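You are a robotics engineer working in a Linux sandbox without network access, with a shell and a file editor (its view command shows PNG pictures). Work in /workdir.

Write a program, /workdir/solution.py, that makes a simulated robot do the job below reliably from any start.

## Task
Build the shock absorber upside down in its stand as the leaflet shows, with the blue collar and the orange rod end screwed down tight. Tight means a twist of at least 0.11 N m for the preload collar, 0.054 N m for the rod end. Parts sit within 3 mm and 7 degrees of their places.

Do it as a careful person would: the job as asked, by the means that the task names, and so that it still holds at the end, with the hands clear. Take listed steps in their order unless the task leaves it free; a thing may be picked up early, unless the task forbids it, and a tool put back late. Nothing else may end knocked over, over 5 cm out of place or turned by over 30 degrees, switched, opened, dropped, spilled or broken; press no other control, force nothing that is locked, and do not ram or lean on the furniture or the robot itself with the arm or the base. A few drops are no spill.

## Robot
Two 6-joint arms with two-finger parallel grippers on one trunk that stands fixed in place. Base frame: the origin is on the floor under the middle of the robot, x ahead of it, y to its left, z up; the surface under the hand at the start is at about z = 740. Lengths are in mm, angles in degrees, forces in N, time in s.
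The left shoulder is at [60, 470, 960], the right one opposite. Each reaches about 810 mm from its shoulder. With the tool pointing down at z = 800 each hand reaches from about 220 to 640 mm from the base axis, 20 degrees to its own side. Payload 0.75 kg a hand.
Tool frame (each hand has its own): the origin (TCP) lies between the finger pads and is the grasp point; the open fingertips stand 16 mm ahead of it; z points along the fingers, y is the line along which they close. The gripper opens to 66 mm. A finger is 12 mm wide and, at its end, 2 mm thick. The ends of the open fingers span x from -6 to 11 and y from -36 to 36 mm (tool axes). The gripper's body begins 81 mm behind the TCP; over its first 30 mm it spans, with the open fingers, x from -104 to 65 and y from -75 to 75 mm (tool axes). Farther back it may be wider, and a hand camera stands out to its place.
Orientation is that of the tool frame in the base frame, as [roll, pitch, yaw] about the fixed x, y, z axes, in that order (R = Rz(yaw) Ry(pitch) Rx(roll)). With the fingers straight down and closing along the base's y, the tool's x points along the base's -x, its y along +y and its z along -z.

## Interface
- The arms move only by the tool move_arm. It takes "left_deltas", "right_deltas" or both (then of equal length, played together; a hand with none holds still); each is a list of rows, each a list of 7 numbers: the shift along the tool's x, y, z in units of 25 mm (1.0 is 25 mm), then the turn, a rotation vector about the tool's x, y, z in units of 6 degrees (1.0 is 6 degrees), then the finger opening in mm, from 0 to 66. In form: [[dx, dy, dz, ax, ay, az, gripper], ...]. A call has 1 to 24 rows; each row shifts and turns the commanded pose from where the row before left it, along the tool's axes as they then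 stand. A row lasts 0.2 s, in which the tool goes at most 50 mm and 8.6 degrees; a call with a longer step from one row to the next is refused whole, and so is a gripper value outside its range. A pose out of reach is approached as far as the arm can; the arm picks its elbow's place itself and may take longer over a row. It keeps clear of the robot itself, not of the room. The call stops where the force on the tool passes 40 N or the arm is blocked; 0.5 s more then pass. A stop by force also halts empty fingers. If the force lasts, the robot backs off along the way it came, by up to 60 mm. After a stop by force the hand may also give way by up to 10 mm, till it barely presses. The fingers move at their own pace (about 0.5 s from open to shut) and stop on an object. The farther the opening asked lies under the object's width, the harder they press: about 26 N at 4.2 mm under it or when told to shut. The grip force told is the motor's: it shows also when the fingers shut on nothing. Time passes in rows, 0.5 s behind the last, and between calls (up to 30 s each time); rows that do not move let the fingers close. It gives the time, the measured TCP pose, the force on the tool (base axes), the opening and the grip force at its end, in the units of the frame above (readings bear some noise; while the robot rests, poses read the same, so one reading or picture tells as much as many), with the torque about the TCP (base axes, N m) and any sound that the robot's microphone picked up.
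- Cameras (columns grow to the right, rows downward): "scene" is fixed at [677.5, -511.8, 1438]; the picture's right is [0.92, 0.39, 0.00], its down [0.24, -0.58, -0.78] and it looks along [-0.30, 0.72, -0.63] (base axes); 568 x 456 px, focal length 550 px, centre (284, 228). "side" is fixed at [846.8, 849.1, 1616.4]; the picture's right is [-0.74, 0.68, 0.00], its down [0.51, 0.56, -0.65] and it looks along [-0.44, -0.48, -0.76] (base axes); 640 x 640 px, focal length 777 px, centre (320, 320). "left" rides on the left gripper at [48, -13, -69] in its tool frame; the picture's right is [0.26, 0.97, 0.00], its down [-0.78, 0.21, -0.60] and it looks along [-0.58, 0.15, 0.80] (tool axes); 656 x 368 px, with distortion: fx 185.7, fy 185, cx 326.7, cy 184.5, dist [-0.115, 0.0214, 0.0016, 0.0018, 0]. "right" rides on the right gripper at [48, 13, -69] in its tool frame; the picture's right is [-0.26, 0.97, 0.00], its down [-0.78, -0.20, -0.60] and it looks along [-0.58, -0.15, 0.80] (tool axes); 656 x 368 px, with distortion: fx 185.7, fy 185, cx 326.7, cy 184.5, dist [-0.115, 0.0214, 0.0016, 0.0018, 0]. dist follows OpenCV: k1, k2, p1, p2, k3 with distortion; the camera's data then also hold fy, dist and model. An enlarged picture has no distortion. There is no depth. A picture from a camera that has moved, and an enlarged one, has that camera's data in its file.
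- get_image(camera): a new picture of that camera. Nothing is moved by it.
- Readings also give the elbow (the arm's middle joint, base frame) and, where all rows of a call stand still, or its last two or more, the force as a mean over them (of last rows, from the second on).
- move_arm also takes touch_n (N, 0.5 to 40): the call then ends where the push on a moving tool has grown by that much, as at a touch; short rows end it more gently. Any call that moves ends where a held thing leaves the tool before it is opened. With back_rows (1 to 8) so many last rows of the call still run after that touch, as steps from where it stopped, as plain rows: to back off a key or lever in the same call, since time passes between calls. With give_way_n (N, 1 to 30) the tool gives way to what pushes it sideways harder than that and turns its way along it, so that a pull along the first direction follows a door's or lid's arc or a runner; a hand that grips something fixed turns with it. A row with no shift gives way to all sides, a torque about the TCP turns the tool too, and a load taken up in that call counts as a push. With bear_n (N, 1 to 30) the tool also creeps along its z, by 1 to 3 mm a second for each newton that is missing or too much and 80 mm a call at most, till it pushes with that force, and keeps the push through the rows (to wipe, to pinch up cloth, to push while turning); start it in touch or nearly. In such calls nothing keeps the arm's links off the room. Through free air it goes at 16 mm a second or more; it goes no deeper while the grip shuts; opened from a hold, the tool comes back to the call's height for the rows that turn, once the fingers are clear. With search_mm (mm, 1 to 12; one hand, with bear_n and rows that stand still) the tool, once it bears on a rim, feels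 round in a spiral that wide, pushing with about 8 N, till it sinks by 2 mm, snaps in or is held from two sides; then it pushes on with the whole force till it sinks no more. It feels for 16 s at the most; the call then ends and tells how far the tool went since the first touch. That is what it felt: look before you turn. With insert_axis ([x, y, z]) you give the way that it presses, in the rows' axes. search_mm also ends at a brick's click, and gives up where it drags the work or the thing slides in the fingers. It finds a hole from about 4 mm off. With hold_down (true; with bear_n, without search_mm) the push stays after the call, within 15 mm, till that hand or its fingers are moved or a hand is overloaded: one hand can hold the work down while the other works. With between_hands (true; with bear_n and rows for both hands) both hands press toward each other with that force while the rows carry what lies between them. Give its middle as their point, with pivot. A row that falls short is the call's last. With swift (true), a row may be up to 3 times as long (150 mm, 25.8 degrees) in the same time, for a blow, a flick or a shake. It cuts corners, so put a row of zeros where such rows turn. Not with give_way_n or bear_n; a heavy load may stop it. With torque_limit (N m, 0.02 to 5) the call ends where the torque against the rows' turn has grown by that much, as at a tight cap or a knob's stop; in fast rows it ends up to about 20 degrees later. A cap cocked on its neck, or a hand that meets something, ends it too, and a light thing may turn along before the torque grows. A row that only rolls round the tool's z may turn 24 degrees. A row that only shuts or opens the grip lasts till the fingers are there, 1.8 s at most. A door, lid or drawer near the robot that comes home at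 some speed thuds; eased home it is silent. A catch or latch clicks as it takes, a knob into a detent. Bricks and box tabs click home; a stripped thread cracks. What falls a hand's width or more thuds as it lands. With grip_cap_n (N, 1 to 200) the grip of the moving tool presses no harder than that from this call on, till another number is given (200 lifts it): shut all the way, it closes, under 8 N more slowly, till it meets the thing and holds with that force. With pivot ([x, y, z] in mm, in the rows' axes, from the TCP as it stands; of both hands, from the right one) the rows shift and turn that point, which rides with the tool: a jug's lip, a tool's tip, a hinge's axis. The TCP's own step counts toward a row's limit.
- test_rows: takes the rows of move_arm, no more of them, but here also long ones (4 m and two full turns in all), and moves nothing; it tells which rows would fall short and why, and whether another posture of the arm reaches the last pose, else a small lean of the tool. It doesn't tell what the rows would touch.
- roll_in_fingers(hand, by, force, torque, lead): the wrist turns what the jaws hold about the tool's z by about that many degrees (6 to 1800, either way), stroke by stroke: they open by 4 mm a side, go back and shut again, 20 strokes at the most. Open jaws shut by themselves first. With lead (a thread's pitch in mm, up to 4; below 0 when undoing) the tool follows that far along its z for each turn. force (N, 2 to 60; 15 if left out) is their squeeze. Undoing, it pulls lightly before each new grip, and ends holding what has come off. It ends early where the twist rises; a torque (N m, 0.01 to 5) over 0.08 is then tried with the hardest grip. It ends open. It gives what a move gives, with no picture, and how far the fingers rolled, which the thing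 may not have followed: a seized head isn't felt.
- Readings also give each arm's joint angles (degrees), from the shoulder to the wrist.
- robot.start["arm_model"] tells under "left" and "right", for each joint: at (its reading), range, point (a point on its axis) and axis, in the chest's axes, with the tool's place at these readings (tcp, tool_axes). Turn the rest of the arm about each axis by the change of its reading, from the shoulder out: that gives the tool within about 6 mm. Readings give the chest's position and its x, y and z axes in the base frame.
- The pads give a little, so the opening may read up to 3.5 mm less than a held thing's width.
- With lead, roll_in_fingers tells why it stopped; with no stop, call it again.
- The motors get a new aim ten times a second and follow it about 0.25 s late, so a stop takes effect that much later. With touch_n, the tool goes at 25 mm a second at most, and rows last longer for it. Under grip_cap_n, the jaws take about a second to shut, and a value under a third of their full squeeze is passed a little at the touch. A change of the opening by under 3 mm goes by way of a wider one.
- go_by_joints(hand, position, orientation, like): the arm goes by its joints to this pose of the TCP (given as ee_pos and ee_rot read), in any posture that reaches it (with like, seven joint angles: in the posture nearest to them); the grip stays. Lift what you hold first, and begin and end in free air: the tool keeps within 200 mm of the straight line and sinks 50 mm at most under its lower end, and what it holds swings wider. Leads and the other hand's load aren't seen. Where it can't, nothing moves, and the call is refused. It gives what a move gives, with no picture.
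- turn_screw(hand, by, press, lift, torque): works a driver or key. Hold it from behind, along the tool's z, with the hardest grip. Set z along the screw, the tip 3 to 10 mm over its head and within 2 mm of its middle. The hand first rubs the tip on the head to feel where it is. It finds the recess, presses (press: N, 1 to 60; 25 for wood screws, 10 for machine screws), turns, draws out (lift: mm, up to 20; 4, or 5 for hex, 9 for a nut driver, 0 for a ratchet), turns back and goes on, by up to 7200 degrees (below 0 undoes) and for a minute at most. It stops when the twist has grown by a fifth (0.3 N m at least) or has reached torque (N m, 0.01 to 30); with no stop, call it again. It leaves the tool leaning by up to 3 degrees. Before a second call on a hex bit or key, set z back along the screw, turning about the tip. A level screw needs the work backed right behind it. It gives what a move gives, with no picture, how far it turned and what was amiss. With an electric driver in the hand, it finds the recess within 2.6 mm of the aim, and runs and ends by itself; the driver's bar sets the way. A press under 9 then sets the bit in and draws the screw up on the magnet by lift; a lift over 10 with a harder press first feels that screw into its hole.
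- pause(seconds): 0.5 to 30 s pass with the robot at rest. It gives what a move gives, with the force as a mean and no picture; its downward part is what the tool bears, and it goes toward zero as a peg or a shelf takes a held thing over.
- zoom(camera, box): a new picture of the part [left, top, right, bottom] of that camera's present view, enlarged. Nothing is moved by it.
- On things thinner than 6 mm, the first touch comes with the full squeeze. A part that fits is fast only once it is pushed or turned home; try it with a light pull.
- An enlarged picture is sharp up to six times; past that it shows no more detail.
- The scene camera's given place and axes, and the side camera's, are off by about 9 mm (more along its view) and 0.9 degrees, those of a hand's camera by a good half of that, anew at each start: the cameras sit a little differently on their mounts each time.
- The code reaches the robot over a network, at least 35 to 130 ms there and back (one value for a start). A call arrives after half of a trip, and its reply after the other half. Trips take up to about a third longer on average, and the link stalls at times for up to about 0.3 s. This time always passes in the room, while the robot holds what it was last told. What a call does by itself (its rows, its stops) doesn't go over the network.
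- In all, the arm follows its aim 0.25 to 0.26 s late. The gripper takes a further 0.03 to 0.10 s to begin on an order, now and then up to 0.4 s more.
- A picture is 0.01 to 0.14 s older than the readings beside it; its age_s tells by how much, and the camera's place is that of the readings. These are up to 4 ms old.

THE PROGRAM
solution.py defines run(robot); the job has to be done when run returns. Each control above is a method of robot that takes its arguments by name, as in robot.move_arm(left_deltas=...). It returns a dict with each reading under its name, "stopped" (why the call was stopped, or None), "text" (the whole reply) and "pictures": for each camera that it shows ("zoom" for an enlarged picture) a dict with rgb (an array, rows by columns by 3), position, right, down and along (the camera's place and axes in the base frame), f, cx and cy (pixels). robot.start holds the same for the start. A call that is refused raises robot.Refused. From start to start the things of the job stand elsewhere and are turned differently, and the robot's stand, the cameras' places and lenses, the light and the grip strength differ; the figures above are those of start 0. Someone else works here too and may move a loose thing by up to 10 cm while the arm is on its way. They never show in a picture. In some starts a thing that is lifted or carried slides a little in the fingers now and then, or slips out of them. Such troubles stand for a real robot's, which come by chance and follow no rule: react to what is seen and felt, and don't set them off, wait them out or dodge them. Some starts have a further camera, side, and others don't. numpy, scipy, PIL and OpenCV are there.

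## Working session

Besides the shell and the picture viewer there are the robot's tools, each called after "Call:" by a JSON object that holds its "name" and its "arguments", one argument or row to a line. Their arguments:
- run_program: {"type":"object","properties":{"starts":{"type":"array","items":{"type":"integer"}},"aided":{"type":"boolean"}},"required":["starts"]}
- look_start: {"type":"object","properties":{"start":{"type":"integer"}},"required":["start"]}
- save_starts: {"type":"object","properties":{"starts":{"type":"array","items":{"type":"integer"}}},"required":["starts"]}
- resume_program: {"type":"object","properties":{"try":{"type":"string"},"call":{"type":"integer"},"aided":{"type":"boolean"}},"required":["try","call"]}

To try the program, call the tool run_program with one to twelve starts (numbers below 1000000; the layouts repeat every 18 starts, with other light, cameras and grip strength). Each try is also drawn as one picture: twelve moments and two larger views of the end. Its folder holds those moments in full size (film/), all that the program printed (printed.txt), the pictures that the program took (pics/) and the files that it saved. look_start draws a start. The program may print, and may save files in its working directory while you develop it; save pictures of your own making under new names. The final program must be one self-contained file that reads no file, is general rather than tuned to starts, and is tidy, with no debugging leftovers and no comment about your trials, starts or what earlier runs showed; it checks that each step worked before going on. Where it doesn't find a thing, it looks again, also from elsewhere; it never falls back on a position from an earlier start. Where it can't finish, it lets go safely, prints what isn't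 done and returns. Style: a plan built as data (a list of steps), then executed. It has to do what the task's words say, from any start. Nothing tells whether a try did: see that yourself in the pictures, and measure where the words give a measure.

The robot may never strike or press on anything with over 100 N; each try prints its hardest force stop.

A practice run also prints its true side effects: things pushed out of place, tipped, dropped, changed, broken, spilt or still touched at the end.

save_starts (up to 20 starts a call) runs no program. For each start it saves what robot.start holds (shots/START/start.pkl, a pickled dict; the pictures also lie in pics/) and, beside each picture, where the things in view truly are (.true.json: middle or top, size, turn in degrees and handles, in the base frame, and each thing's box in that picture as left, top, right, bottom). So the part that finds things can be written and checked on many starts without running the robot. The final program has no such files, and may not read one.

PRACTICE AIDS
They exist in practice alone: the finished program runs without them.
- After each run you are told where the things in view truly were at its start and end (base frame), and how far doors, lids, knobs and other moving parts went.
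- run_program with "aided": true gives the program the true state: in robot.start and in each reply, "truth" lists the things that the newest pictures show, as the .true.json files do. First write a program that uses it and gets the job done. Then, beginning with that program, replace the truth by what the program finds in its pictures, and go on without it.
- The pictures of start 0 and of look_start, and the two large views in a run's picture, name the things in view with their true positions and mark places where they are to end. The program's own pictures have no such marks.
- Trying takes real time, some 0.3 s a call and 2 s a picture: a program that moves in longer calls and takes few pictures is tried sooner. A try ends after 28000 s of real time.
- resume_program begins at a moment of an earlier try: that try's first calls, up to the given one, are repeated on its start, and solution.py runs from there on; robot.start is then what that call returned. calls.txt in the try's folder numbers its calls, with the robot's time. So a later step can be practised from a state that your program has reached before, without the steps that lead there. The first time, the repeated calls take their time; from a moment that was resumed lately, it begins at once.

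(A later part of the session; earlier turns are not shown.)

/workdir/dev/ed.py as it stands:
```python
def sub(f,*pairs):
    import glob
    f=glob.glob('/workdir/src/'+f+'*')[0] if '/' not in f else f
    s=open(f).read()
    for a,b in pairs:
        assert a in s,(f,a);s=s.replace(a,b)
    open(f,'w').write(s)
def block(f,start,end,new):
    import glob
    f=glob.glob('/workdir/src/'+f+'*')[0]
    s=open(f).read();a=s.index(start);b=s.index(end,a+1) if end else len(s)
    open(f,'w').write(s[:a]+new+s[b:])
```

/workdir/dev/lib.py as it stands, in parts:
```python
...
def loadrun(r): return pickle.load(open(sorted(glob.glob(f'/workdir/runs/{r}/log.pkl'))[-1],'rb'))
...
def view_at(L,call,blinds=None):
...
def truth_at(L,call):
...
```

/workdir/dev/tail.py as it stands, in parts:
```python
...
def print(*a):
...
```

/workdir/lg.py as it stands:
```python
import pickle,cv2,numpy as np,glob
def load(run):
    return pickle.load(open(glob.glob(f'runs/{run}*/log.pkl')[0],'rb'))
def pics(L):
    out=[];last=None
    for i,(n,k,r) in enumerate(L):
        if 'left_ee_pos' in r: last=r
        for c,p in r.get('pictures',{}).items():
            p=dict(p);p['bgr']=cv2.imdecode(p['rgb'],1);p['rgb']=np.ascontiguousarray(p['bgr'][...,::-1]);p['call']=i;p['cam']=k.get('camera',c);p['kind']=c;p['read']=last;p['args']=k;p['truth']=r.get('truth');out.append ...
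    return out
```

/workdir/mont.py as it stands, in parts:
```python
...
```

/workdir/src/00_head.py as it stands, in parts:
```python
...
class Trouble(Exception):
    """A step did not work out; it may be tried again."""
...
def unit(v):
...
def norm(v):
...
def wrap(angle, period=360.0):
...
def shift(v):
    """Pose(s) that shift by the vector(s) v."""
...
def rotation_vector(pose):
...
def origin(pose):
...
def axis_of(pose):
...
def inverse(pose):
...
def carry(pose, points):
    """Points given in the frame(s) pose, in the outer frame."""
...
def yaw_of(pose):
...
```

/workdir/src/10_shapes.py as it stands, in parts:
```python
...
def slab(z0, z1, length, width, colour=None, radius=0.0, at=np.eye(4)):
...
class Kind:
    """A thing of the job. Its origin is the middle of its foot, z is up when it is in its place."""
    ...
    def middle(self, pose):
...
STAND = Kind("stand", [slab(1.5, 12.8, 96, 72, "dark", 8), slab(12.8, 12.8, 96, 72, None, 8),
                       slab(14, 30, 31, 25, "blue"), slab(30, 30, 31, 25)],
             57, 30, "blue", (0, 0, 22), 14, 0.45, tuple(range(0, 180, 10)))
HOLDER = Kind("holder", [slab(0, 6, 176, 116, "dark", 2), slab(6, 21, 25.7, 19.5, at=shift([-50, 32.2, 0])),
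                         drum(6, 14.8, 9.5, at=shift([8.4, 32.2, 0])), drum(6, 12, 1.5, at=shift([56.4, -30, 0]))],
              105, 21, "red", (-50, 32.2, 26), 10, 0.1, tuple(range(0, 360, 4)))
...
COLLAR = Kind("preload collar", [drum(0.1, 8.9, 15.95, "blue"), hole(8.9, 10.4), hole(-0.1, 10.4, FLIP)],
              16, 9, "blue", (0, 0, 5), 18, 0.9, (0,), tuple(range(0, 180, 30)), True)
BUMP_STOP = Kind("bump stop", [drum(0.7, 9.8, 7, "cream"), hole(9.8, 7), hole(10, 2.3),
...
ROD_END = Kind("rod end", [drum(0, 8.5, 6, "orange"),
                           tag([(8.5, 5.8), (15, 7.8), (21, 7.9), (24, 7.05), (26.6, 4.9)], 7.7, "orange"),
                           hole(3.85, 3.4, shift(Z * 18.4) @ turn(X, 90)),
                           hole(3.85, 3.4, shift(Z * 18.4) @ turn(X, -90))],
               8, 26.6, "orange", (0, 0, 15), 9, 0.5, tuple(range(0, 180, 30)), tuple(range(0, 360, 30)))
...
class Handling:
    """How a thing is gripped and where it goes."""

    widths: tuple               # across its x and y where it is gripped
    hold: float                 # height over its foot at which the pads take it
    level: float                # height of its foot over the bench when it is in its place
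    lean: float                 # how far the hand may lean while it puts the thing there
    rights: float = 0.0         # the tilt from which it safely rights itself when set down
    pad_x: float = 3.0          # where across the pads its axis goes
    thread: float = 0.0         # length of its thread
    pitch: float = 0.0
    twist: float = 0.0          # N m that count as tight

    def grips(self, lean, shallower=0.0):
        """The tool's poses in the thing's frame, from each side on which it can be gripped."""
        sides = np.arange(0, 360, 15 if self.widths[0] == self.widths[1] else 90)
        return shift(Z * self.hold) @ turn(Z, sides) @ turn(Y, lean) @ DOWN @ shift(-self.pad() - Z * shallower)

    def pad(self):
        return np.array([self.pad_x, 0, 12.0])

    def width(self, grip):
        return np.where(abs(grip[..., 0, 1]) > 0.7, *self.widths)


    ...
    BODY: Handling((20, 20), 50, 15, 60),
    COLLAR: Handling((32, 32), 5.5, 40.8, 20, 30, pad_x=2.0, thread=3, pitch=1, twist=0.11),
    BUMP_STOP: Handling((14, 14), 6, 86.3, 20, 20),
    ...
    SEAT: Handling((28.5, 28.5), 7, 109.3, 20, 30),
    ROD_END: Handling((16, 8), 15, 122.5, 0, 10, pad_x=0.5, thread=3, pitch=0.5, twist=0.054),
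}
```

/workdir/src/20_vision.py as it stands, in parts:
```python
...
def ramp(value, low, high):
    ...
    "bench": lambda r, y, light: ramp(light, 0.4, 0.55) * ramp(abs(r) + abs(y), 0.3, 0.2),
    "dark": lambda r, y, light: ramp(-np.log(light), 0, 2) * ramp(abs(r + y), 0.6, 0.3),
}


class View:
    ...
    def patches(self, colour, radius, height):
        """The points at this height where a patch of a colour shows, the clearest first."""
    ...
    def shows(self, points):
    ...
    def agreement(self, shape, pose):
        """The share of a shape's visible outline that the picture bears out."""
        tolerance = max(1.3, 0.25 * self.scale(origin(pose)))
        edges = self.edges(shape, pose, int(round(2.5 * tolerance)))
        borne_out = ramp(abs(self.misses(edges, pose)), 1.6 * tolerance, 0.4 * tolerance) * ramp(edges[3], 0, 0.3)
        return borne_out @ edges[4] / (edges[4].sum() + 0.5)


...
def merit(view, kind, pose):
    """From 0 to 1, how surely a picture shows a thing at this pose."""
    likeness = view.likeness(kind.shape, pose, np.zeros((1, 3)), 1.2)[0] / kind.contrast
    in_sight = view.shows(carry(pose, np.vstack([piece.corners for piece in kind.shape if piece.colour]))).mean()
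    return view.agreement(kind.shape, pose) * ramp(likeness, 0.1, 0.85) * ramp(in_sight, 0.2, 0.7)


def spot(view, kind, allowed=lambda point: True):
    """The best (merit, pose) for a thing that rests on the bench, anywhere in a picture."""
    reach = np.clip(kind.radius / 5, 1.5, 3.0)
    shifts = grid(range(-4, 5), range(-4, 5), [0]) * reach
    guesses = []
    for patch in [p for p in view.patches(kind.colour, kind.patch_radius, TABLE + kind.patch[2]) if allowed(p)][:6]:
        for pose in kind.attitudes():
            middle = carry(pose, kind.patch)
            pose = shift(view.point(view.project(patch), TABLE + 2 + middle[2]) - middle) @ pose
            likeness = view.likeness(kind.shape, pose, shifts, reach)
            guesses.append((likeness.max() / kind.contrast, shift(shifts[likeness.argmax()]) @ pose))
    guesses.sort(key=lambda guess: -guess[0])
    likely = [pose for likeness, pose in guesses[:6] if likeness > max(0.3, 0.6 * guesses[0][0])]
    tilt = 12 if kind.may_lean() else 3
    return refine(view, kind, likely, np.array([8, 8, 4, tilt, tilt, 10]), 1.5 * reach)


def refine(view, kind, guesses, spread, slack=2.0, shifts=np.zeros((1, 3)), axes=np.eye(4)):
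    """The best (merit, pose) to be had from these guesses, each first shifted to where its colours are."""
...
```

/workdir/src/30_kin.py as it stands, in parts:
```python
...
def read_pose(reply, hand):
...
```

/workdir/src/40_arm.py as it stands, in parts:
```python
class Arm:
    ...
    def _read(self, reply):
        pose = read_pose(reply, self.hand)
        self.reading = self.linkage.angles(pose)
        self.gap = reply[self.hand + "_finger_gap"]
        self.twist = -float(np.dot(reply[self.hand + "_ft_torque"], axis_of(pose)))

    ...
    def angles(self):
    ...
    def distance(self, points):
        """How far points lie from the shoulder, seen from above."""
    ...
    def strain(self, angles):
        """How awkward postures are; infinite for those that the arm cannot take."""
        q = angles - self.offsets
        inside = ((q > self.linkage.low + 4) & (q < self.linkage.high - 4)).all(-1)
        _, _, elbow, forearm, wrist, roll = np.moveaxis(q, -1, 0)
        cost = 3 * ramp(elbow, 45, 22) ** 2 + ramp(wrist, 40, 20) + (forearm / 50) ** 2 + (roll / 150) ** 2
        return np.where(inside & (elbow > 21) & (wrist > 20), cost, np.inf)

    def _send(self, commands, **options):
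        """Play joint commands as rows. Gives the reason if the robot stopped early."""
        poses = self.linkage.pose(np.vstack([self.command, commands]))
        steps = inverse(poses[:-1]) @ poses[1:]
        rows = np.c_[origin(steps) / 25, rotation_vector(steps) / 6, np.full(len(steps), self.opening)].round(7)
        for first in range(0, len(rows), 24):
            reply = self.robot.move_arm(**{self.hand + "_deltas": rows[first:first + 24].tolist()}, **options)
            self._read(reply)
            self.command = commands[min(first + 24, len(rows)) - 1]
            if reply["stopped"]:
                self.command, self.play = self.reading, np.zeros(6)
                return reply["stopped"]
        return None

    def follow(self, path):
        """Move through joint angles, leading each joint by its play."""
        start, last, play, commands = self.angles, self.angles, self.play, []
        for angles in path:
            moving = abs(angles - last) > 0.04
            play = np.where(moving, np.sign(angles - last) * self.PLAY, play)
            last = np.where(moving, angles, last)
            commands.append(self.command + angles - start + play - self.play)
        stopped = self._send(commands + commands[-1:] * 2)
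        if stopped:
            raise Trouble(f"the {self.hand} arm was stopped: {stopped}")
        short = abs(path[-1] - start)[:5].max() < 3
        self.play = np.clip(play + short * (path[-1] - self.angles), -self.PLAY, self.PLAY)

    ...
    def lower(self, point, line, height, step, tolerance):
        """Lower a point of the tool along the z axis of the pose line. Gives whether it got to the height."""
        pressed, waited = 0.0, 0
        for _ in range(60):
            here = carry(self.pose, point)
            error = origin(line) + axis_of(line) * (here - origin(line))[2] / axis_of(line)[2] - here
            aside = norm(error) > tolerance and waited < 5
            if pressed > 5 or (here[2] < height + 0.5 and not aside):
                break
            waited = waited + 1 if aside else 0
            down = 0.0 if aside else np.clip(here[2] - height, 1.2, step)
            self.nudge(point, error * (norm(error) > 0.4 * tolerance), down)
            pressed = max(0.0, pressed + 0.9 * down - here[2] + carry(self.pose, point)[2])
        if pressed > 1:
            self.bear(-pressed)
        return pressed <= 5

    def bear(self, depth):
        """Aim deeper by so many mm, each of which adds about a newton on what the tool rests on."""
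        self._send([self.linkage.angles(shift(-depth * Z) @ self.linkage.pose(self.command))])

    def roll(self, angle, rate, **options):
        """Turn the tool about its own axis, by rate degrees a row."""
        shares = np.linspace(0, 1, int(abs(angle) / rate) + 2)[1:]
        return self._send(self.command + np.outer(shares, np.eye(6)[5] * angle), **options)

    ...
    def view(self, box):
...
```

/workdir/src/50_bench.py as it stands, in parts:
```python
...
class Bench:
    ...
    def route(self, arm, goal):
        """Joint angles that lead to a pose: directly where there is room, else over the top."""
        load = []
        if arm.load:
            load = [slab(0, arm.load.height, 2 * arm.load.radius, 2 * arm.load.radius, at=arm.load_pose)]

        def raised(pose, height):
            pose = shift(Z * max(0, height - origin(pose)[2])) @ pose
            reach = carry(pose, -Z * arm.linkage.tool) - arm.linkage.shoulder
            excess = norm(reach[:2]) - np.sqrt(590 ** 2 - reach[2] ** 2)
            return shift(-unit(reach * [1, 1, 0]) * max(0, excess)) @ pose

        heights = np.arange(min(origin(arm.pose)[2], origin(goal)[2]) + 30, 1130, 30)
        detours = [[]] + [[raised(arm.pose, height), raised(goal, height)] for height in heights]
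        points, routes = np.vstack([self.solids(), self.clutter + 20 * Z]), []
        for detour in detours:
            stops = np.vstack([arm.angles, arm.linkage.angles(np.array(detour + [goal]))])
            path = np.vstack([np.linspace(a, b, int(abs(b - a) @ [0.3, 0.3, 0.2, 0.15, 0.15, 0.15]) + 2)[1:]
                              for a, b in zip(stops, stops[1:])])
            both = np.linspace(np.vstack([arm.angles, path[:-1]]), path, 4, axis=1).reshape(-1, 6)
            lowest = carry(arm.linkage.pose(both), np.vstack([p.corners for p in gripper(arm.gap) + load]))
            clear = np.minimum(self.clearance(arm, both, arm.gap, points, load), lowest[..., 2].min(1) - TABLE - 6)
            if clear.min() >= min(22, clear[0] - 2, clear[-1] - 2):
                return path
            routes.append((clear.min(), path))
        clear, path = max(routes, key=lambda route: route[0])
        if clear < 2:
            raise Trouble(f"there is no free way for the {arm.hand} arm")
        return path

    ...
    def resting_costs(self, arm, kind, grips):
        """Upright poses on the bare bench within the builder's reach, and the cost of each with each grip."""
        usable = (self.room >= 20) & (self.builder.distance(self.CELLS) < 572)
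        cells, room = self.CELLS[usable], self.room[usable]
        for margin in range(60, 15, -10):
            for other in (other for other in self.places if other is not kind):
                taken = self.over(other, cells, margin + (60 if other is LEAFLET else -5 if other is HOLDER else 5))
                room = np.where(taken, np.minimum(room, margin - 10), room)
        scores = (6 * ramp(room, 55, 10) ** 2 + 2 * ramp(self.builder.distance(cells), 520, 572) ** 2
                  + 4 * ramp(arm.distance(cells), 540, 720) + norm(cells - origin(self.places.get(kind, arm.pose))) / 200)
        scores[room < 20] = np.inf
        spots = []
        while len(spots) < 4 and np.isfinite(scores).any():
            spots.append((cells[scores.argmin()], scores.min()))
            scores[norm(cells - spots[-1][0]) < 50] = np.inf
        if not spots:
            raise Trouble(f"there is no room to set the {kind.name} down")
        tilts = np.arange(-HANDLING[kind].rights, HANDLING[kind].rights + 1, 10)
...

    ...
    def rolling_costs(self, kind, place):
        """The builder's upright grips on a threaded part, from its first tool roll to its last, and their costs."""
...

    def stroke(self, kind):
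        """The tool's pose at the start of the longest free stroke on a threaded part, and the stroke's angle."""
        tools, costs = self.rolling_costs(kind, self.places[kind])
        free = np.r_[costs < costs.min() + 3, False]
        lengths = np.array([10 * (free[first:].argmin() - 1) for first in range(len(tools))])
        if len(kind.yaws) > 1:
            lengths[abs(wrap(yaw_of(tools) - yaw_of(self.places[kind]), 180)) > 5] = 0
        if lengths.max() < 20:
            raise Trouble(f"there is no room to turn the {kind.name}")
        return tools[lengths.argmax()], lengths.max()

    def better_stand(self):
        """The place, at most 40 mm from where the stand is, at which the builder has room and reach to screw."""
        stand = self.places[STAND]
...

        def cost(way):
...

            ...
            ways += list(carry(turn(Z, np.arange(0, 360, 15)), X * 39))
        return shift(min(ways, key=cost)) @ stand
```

View /workdir/v/a.jpg

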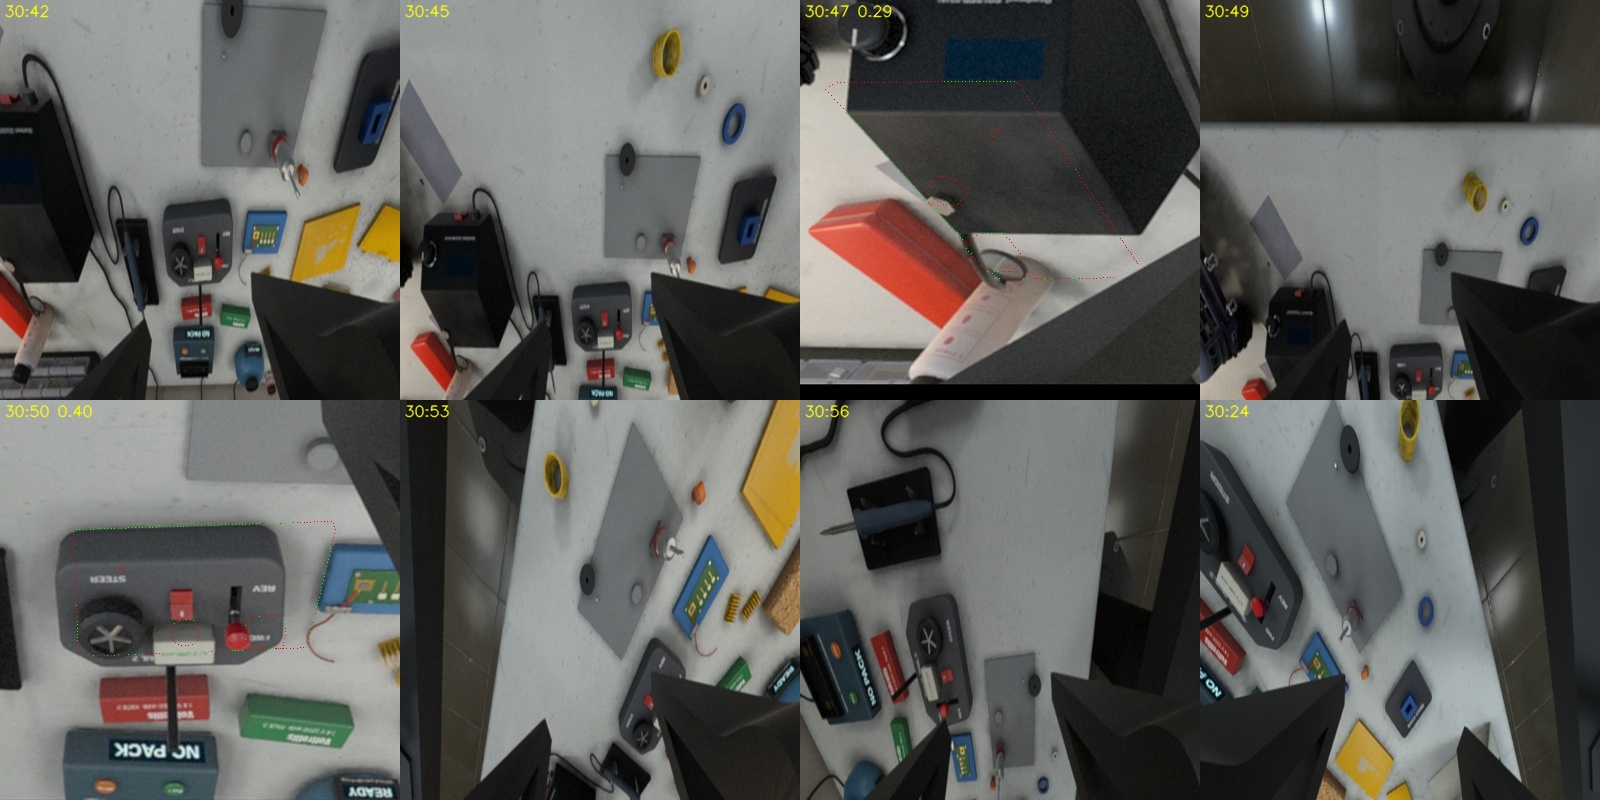

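```bash
cd /workdir/dev; export OMP_NUM_THREADS=1 OPENBLAS_NUM_THREADS=1; python - <<'E'
from lib import *
def show(L,rng,part):
  for i in rng:
    n,k,r=L[i]
    if n!='move_arm': continue
    T=truth_at(L,i);b=T['shock body'];c=T[part];s=T['shock stand'];P=read_pose(r,'left')
    print(i,r['time_s'],'stand',s['centre'][:2],s['yaw'],'body',b['yaw'],b['tilt'],'part',c['centre'][2],c['yaw'],'rel',wrap(c['yaw']-b['yaw']),'tool',round(yaw_of(P),1),'slip',round(wrap(c['yaw']-yaw_of(P))),'tq %.2f'%-np.dot(r['left_ft_torque'],axis_of(P)),r['left_contact_force'],r['left_finger_gap'],r['left_grasp_force'])
show(loadrun('024_start7'),[*range(158,167),*range(179,186),*range(277,306)],'preload collar')
print();L=loadrun('012_start30');show(L,range(len(L)-26,len(L)),'preload collar')
E
```

```text
158 284.7 stand [467.0, 225.0] 9.0 body 11.0 3 part 799.0 88.0 rel 77.0 tool 156.9 slip -69 tq 0.01 [2.0, -0.4, 2.4] 30.2 33.0
159 286.1 stand [467.0, 225.0] 9.0 body 9.0 4 part 796.0 88.0 rel 79.0 tool 156.7 slip -69 tq -0.02 [-1.5, 2.3, 1.5] 30.2 33.4
160 287.4 stand [467.0, 225.0] 9.0 body 9.0 1 part 796.0 88.0 rel 79.0 tool 156.8 slip -69 tq -0.03 [0.6, 0.0, 1.0] 30.2 32.4
161 288.8 stand [467.0, 225.0] 9.0 body 10.0 0 part 790.0 88.0 rel 78.0 tool 156.8 slip -69 tq 0.01 [1.9, -1.3, 2.7] 30.2 32.7
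162 290.2 stand [467.0, 225.0] 9.0 body 9.0 0 part 789.0 88.0 rel 79.0 tool 156.8 slip -69 tq -0.02 [1.0, -0.6, 2.0] 30.2 33.0
163 291.5 stand [467.0, 225.0] 9.0 body 9.0 0 part 788.0 87.0 rel 78.0 tool 156.7 slip -70 tq 0.00 [3.7, -3.0, 9.9] 30.2 32.8
164 293.7 stand [467.0, 225.0] 9.0 body 9.0 0 part 788.0 87.0 rel 78.0 tool 156.7 slip -70 tq -0.01 [-2.7, 0.4, -0.3] 50.2 0.0
165 295.5 stand [467.0, 225.0] 9.0 body 9.0 0 part 788.0 87.0 rel 78.0 tool 156.7 slip -70 tq 0.03 [0.1, 0.5, -4.2] 50.2 0.1
166 297.6 stand [467.0, 225.0] 9.0 body 9.0 0 part 788.0 87.0 rel 78.0 tool 156.7 slip -70 tq 0.01 [0.4, 0.0, -3.2] 50.2 0.0
179 312.9 stand [467.0, 225.0] 9.0 body 9.0 0 part 788.0 87.0 rel 78.0 tool -53.6 slip 141 tq -0.06 [1.3, -0.6, 2.2] 46.2 0.1
180 313.9 stand [467.0, 225.0] 9.0 body 7.0 0 part 788.0 85.0 rel 78.0 tool -53.3 slip 138 tq -0.03 [0.9, -1.2, 6.9] 30.0 32.6
181 314.6 stand [467.0, 225.0] 9.0 body 7.0 0 part 788.0 85.0 rel 78.0 tool -53.3 slip 138 tq 0.00 [1.4, 0.1, 10.2] 30.0 33.0
182 315.6 stand [467.0, 225.0] 9.0 body 7.0 0 part 788.0 66.0 rel 59.0 tool -72.5 slip 138 tq 0.02 [-0.6, -0.3, 8.5] 30.0 33.0
183 316.7 stand [467.0, 225.0] 9.0 body 7.0 0 part 788.0 45.0 rel 38.0 tool -92.7 slip 138 tq 0.03 [1.0, -0.7, 9.8] 30.0 33.4
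184 317.7 stand [467.0, 225.0] 9.0 body 7.0 0 part 788.0 26.0 rel 19.0 tool -112.4 slip 138 tq 0.03 [-3.4, -0.2, 7.1] 30.0 33.1
185 318.8 stand [467.0, 225.0] 9.0 body 7.0 0 part 788.0 5.0 rel -2.0 tool -132.6 slip 138 tq 0.04 [-0.4, 0.5, 8.9] 30.0 32.7
277 410.4 stand [466.0, 225.0] 8.0 body 8.0 0 part 785.0 -148.0 rel -156.0 tool -52.9 slip -95 tq -0.01 [3.6, -2.4, -0.8] 46.2 0.1
278 411.7 stand [466.0, 225.0] 8.0 body 8.0 0 part 785.0 -148.0 rel -156.0 tool -52.5 slip -96 tq 0.04 [6.0, -3.4, -2.5] 46.2 0.2
279 413.1 stand [466.0, 225.0] 8.0 body 8.0 0 part 785.0 -148.0 rel -156.0 tool -52.5 slip -96 tq -0.03 [2.6, -0.7, -3.2] 46.2 0.0
280 414.4 stand [466.0, 225.0] 8.0 body 8.0 0 part 785.0 -148.0 rel -156.0 tool -52.7 slip -95 tq 0.08 [1.3, -0.7, -2.0] 46.2 0.1
281 415.8 stand [466.0, 225.0] 8.0 body 8.0 0 part 785.0 -148.0 rel -156.0 tool -52.8 slip -95 tq 0.04 [1.0, -0.5, -1.0] 46.2 0.1
282 417.2 stand [466.0, 225.0] 8.0 body 8.0 0 part 785.0 -147.0 rel -155.0 tool -52.6 slip -94 tq -0.04 [0.5, 0.4, 0.0] 30.5 33.3
283 418.0 stand [466.0, 225.0] 8.0 body 8.0 0 part 786.0 -148.0 rel -156.0 tool -52.8 slip -95 tq 0.02 [-1.3, 1.2, 0.1] 30.5 32.6
284 419.0 stand [466.0, 225.0] 8.0 body 5.0 0 part 786.0 -168.0 rel -173.0 tool -72.6 slip -95 tq 0.00 [1.2, -0.2, 1.1] 30.5 33.1
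285 420.0 stand [466.0, 225.0] 8.0 body 5.0 1 part 785.0 173.0 rel 168.0 tool -92.2 slip -95 tq 0.02 [0.0, 0.5, -1.0] 30.5 32.2
287 420.9 stand [466.0, 225.0] 8.0 body 5.0 1 part 786.0 167.0 rel 162.0 tool -98.2 slip -95 tq 0.03 [-2.2, 3.3, -0.2] 30.5 32.6
289 421.9 stand [466.0, 225.0] 8.0 body 5.0 1 part 786.0 161.0 rel 156.0 tool -103.9 slip -95 tq 0.03 [1.3, -0.7, 0.1] 30.5 32.7
291 422.8 stand [466.0, 225.0] 8.0 body 5.0 1 part 786.0 154.0 rel 149.0 tool -110.6 slip -95 tq 0.03 [2.3, -0.4, 0.5] 30.5 32.9
293 423.7 stand [466.0, 225.0] 8.0 body 5.0 1 part 786.0 149.0 rel 144.0 tool -116.2 slip -95 tq 0.06 [1.9, -1.0, -0.6] 30.5 32.4
295 424.6 stand [466.0, 225.0] 8.0 body 5.0 1 part 786.0 143.0 rel 138.0 tool -122.2 slip -95 tq -0.00 [-2.9, 2.9, -0.1] 30.5 32.5
296 425.7 stand [466.0, 225.0] 8.0 body 5.0 1 part 786.0 123.0 rel 118.0 tool -142.4 slip -95 tq -0.00 [1.8, 0.4, 0.7] 30.5 32.9
297 426.7 stand [466.0, 225.0] 8.0 body 4.0 2 part 786.0 103.0 rel 99.0 tool -161.9 slip -95 tq 0.09 [-1.0, 0.6, 0.0] 30.5 32.6
299 427.7 stand [465.0, 225.0] 7.0 body 3.0 2 part 786.0 97.0 rel 94.0 tool -167.7 slip -95 tq 0.13 [-1.8, 0.8, 0.2] 30.5 32.9
301 428.6 stand [465.0, 225.0] 6.0 body 2.0 2 part 786.0 92.0 rel 90.0 tool -173.1 slip -95 tq 0.20 [2.4, -0.8, -0.1] 30.5 32.5
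303 429.4 stand [465.0, 225.0] 6.0 body 1.0 2 part 786.0 92.0 rel 91.0 tool -173.3 slip -95 tq 0.19 [5.0, -3.6, 0.1] 30.5 33.5
304 430.4 stand [465.0, 225.0] 6.0 body 5.0 0 part 785.0 95.0 rel 90.0 tool -174.6 slip -90 tq -0.04 [2.1, -0.3, -1.8] 45.6 0.0
305 433.2 stand [465.0, 225.0] 6.0 body 5.0 0 part 785.0 95.0 rel 90.0 tool -174.9 slip -90 tq 0.02 [-0.3, 0.6, -3.3] 45.6 0.0

63 176.6 stand [455.0, 183.0] -173.0 body -176.0 0 part 786.0 128.0 rel -56.0 tool -157.7 slip -74 tq -0.04 [2.4, -3.0, 0.1] 30.1 25.8
64 177.6 stand [455.0, 183.0] -173.0 body -176.0 0 part 786.0 98.0 rel -86.0 tool 172.2 slip -74 tq 0.01 [1.4, -1.3, -0.4] 30.1 25.8
65 178.6 stand [455.0, 183.0] -173.0 body -176.0 0 part 786.0 68.0 rel -116.0 tool 142.5 slip -74 tq 0.01 [1.2, -1.0, 0.0] 30.1 25.7
66 179.5 stand [455.0, 183.0] -173.0 body -176.0 0 part 786.0 38.0 rel -146.0 tool 112.4 slip -74 tq 0.00 [1.5, -0.1, 0.2] 30.1 25.7
67 180.5 stand [455.0, 183.0] -173.0 body -176.0 0 part 786.0 8.0 rel -176.0 tool 82.2 slip -74 tq 0.04 [0.9, 0.1, -0.2] 30.1 26.4
68 181.5 stand [455.0, 183.0] -173.0 body -176.0 0 part 786.0 -22.0 rel 154.0 tool 52.6 slip -75 tq 0.06 [4.6, -3.5, 0.3] 30.1 26.2
69 182.5 stand [455.0, 183.0] -173.0 body -177.0 0 part 786.0 -52.0 rel 125.0 tool 23.0 slip -75 tq 0.10 [4.9, -3.9, 0.3] 30.1 25.5
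71 183.6 stand [455.0, 183.0] -173.0 body -174.0 0 part 785.0 -49.0 rel 125.0 tool 21.9 slip -71 tq -0.00 [2.6, -2.0, -2.5] 46.1 0.1
72 187.0 stand [455.0, 183.0] -173.0 body -174.0 0 part 785.0 -49.0 rel 125.0 tool -68.5 slip 20 tq 0.00 [-0.2, -1.2, -2.5] 46.1 0.0
73 188.2 stand [455.0, 183.0] -173.0 body -174.0 0 part 785.0 -49.0 rel 125.0 tool -68.3 slip 19 tq -0.01 [-5.3, 3.0, 0.9] 46.1 0.0
74 189.4 stand [455.0, 183.0] -173.0 body -174.0 0 part 785.0 -49.0 rel 125.0 tool -68.5 slip 20 tq -0.01 [-7.4, 3.7, -0.2] 46.1 0.0
75 190.6 stand [455.0, 183.0] -173.0 body -174.0 0 part 785.0 -49.0 rel 125.0 tool -68.8 slip 20 tq 0.05 [3.8, -2.6, -1.7] 46.1 0.0
76 191.8 stand [455.0, 183.0] -173.0 body -174.0 0 part 785.0 -49.0 rel 125.0 tool -68.8 slip 20 tq 0.01 [7.3, -4.5, -2.1] 46.1 0.0
77 193.0 stand [455.0, 183.0] -173.0 body -174.0 0 part 785.0 -49.0 rel 125.0 tool -68.4 slip 19 tq 0.03 [-0.8, 1.4, -4.1] 46.1 0.1
78 194.4 stand [455.0, 183.0] -173.0 body -174.0 0 part 785.0 -49.0 rel 125.0 tool -68.1 slip 19 tq 0.06 [1.4, -1.0, -2.4] 46.1 0.0
79 195.8 stand [455.0, 183.0] -173.0 body -174.0 0 part 785.0 -49.0 rel 125.0 tool -68.5 slip 20 tq 0.00 [6.2, -4.8, -2.7] 46.1 0.0
80 196.8 stand [455.0, 183.0] -173.0 body -174.0 0 part 785.0 -49.0 rel 125.0 tool -68.4 slip 19 tq 0.02 [5.0, -2.5, -0.1] 30.1 25.7
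81 197.8 stand [454.0, 184.0] 174.0 body 169.0 0 part 785.0 -78.0 rel 113.0 tool -96.9 slip 19 tq 0.20 [3.8, -2.2, 0.6] 30.1 26.1
83 198.7 stand [454.0, 184.0] 173.0 body 169.0 0 part 785.0 -78.0 rel 113.0 tool -97.2 slip 19 tq 0.17 [3.2, -2.6, -0.2] 30.1 25.6
84 199.5 stand [454.0, 184.0] 173.0 body 169.0 0 part 785.0 -78.0 rel 113.0 tool -97.2 slip 19 tq 0.15 [4.2, -2.6, -0.1] 30.1 26.3
85 200.2 stand [454.0, 184.0] 173.0 body 169.0 0 part 785.0 -78.0 rel 113.0 tool -97.3 slip 19 tq 0.13 [3.3, -3.0, -0.2] 30.1 25.9
86 201.0 stand [454.0, 184.0] 173.0 body 169.0 0 part 786.0 -78.0 rel 113.0 tool -97.3 slip 19 tq 0.17 [3.2, -1.8, 0.0] 30.1 25.6
87 201.8 stand [454.0, 184.0] 173.0 body 169.0 0 part 786.0 -78.0 rel 113.0 tool -97.3 slip 19 tq 0.16 [3.4, -3.0, 0.0] 30.1 25.9
88 202.6 stand [454.0, 184.0] 173.0 body 169.0 0 part 786.0 -78.0 rel 113.0 tool -97.3 slip 19 tq 0.11 [2.8, -2.2, 1.6] 30.1 26.0
```

```bash
cd /workdir/dev; export OMP_NUM_THREADS=1 OPENBLAS_NUM_THREADS=1
cat > e1.py <<'E'
from ed import *
sub('10',('HOLDER = Kind("holder", [slab(0, 6, 176, 116, "dark", 2)','HOLDER = Kind("holder", [slab(0, 6, 176, 116, "grey", 2)'),
 ('16, 9, "blue", (0, 0, 5), 18, 0.9,','16, 9, "blue", (0, 0, 5), 18, 0.7,'),
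 ('''    twist: float = 0.0          # N m that count as tight
''','''    twist: float = 0.0          # N m with which it is pulled tight, well over what the task asks
    press: float = 0.0          # N with which the stand is held down meanwhile
'''),
 ('twist=0.11)','twist=0.25, press=15)'),('twist=0.054)','twist=0.14, press=7)'))
sub('20',('''    "dark": lambda r, y, light: ramp(-np.log(light), 0, 2) * ramp(abs(r + y), 0.6, 0.3),
''','''    "dark": lambda r, y, light: ramp(-np.log(light), 0, 2) * ramp(abs(r + y), 0.6, 0.3),
    "grey": lambda r, y, light: ramp(-np.log(light), 0, 2) * ramp(abs(r + y), 0.6, 0.3) * ramp(light, 0.25, 0.4),
'''),
('''    in_sight = view.shows(carry(pose, np.vstack([piece.corners for piece in kind.shape if piece.colour]))).mean()
    return view.agreement(kind.shape, pose) * ramp(likeness, 0.1, 0.85) * ramp(in_sight, 0.2, 0.7)
''','''    return view.agreement(kind.shape, pose) * ramp(likeness, 0.1, 0.85)
'''),
('''    return refine(view, kind, likely, np.array([8, 8, 4, tilt, tilt, 10]), 1.5 * reach)
''','''    sure, pose = refine(view, kind, likely, np.array([8, 8, 4, tilt, tilt, 10]), 1.5 * reach)
    coloured = np.vstack([piece.corners for piece in kind.shape if piece.colour])
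    return sure and sure * ramp(view.shows(carry(pose, coloured)).mean(), 0.2, 0.7), pose
'''),
('tolerance = max(1.3, 0.25 * self.scale','tolerance = max(1.3, 0.35 * self.scale'))
sub('40',
('''        self.twist = -float(''','''        self.push = reply[self.hand + "_contact_force"][2]
        self.twist = -float('''),
('''        _, _, elbow, forearm, wrist, roll = np.moveaxis(q, -1, 0)
''','''        inside &= norm(origin(self.linkage.pose(q))[..., :2]) > 210
        _, _, elbow, forearm, wrist, roll = np.moveaxis(q, -1, 0)
'''))
block('40','    def _send(','    def follow(','''    def raised(self, pose, height):
        """A pose lifted to a height, and drawn in as far as the arm's reach demands."""
        pose = shift(Z * max(0, height - origin(pose)[2])) @ pose
        reach = carry(pose, -Z * self.linkage.tool) - self.linkage.shoulder
        excess = norm(reach[:2]) - np.sqrt(592 ** 2 - reach[2] ** 2)
        return shift(-unit(reach * [1, 1, 0]) * max(0, excess)) @ pose

    def _send(self, commands, **options):
        """Play joint commands as rows. Gives the reason if the arm did not get to their end."""
        poses = self.linkage.pose(np.vstack([self.command, commands]))
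        steps = inverse(poses[:-1]) @ poses[1:]
        rows = np.c_[origin(steps) / 25, rotation_vector(steps) / 6, np.full(len(steps), self.opening)].round(7)
        lag = self.command - self.reading
        for first in range(0, len(rows), 24):
            reply = self.robot.move_arm(**{self.hand + "_deltas": rows[first:first + 24].tolist()}, **options)
            self._read(reply)
            self.command = commands[min(first + 24, len(rows)) - 1]
            if reply["stopped"] or norm(origin(self.linkage.pose(self.command) - read_pose(reply, self.hand))) > 45:
                self.command, self.play = self.reading, np.zeros(6)
                return reply["stopped"] or "it fell short"
        self.play = self.play + self.command - self.reading - lag
        return None

''')
sub('40',('''        if pressed > 1:
            self.bear(-pressed)
''','''        play = self.play
        self.bear(min(self.push, 2))
        self.play = play
'''))
block('40','    def bear(','    def roll(','''    def bear(self, force):
        """Rest the tool on what is under it with so many N; each mm of aim adds about one."""
        for _ in range(4):
            missing = np.clip(force - self.push, -12, 8)
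            if abs(missing) < 2:
                break
            self._send([self.linkage.angles(shift(-missing * Z) @ self.linkage.pose(self.command))])

''')
block('50','        def raised(pose, height):','        heights = np.arange','')
sub('50',('raised(arm.pose, height), raised(goal, height)','arm.raised(arm.pose, height), arm.raised(goal, height)'),
 ('usable = (self.room >= 20) & (self.builder.distance(self.CELLS) < 572)','usable = (self.room >= 20) & (self.builder.distance(self.CELLS) < 572) & (self.CELLS[:, 0] > 255)'))
block('50','    def stroke(','    def better_stand','''    def stroke(self, kind):
        """The tool's pose at the start of a long, free stroke on a part on the shock, and the stroke's angle."""
        tools, costs = self.rolling_costs(kind, self.places[kind])
        sides = np.round(abs(wrap(yaw_of(tools) - yaw_of(self.places[kind]), 180)) / 10)
        extra = np.select([sides == 0, sides == 9], [0, 2], np.inf) if kind is ROD_END else 0 * sides
        cost, first, last = min((costs[first:last + 1].max() + extra[first] + 100 / (last - first), first, last)
                                for last in range(len(tools)) for first in range(last - 2))
        if not np.isfinite(cost):
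            raise Trouble(f"there is no room to turn the {kind.name}")
        return tools[first], 10 * (last - first)

''')
sub('50',('"""The place, at most 40 mm from where the stand is, at which the builder has room and reach to screw."""','"""The shift of the stand, none or just under 40 mm, that gives the builder room and reach to screw."""'),
 ('return shift(min(ways, key=cost)) @ stand','return min(ways, key=cost)'),('def better_stand','def stand_shift'))
E
python e1.py; python - <<'E'
from lib import *
for run,calls in (('024_start30',(12,16,19,24,29,42,45,49,53,56)),('024_start7',(12,16,20,25,29,42,46,49,53,56)),('024_start3',(12,15,19,23,27,39,43,46,51,55))):
    L=loadrun(run);T=truth_at(L,60)
    for c in calls:
        if L[c][0]!='zoom': print(c,'-');continue
        v=view_at(L,c);out=''
        for k,n in ((STAND,'shock stand'),(HOLDER,'shock parts holder')):
            s,P=spot(v,k);out+=f" | {s:.2f} {norm(k.middle(P)-T[n]['centre']) if s else -1:4.0f}"
        print(run,c,out)
E
```

```text
024_start30 12  | 0.73   14 | 0.60   11
024_start30 16  | 0.60   15 | 0.56   12
024_start30 19  | 0.42   17 | 0.58   14
024_start30 24  | 0.49   13 | 0.04  353
024_start30 29  | 0.53   13 | 0.50   12
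024_start30 42  | 0.71   26 | 0.03  416
024_start30 45  | 0.68   27 | 0.10  178
024_start30 49  | 0.06  582 | 0.29  210
024_start30 53  | 0.05  137 | 0.46   21
024_start30 56  | 0.01  131 | 0.48   26
024_start7 12  | 0.73    5 | 0.57   12
024_start7 16  | 0.67    2 | 0.75   11
024_start7 20  | 0.52    5 | 0.76   13
024_start7 25  | 0.47    5 | 0.57    9
024_start7 29  | 0.66    3 | 0.06  226
024_start7 42  | 0.50   23 | 0.57   12
024_start7 46  | 0.27   27 | 0.61   16
024_start7 49  | 0.05  716 | 0.35   21
024_start7 53  | 0.04  113 | 0.30  308
024_start7 56  | 0.04  223 | 0.50   17
024_start3 12  | 0.65   21 | 0.27   21
024_start3 15  | 0.58   22 | 0.75   22
024_start3 19  | 0.59   22 | 0.00   -1
024_start3 23  | 0.51   17 | 0.08   19
024_start3 27  | 0.42   23 | 0.31   28
024_start3 39  | 0.57   15 | 0.40   11
024_start3 43  | 0.65    9 | 0.05  472
024_start3 46  | 0.46    9 | 0.56    6
024_start3 51  | 0.03  236 | 0.56    9
024_start3 55  | 0.05  249 | 0.18  259
```

```bash
cd /workdir/dev; export OMP_NUM_THREADS=1 OPENBLAS_NUM_THREADS=1; python - <<'E'
from lib import *
for run,calls in (('024_start30',(24,42,45)),('024_start7',(29,53)),('024_start3',(12,19,43,55))):
    L=loadrun(run);T=truth_at(L,60)
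    for c in calls:
        v=view_at(L,c);k=HOLDER;b=np.array(T['shock body']['centre'])-[0,0,38]
        d=norm(v.patches('red',k.patch_radius,766)-b)
        s,P=spot(v,k,lambda p:norm(p-b)<50);print(run,c,d.round()[:14],s)
E
```

```text
024_start30 24 [191. 197. 276. 289.   7.] 0.45843408457496887
024_start30 42 [158. 146. 259. 226. 426. 654. 615.  27. 479.] 0.5304602572644184
024_start30 45 [249. 216. 155. 644. 142. 600. 419.  27.] 0.5457922840624698
024_start7 29 [196.  15.] 0.71061870946708
024_start7 53 [218. 303. 325. 209.  14.] 0.5353785458958931
024_start3 12 [234. 230. 562.  32. 467. 412.] 0.4185224437443964
024_start3 19 [680.] 0.0
024_start3 43 [226. 230.  12. 429.] 0.5543066431339844
024_start3 55 [218. 230. 367. 302. 316. 327. 314. 551. 348.   4.] 0.48615716576838974
```

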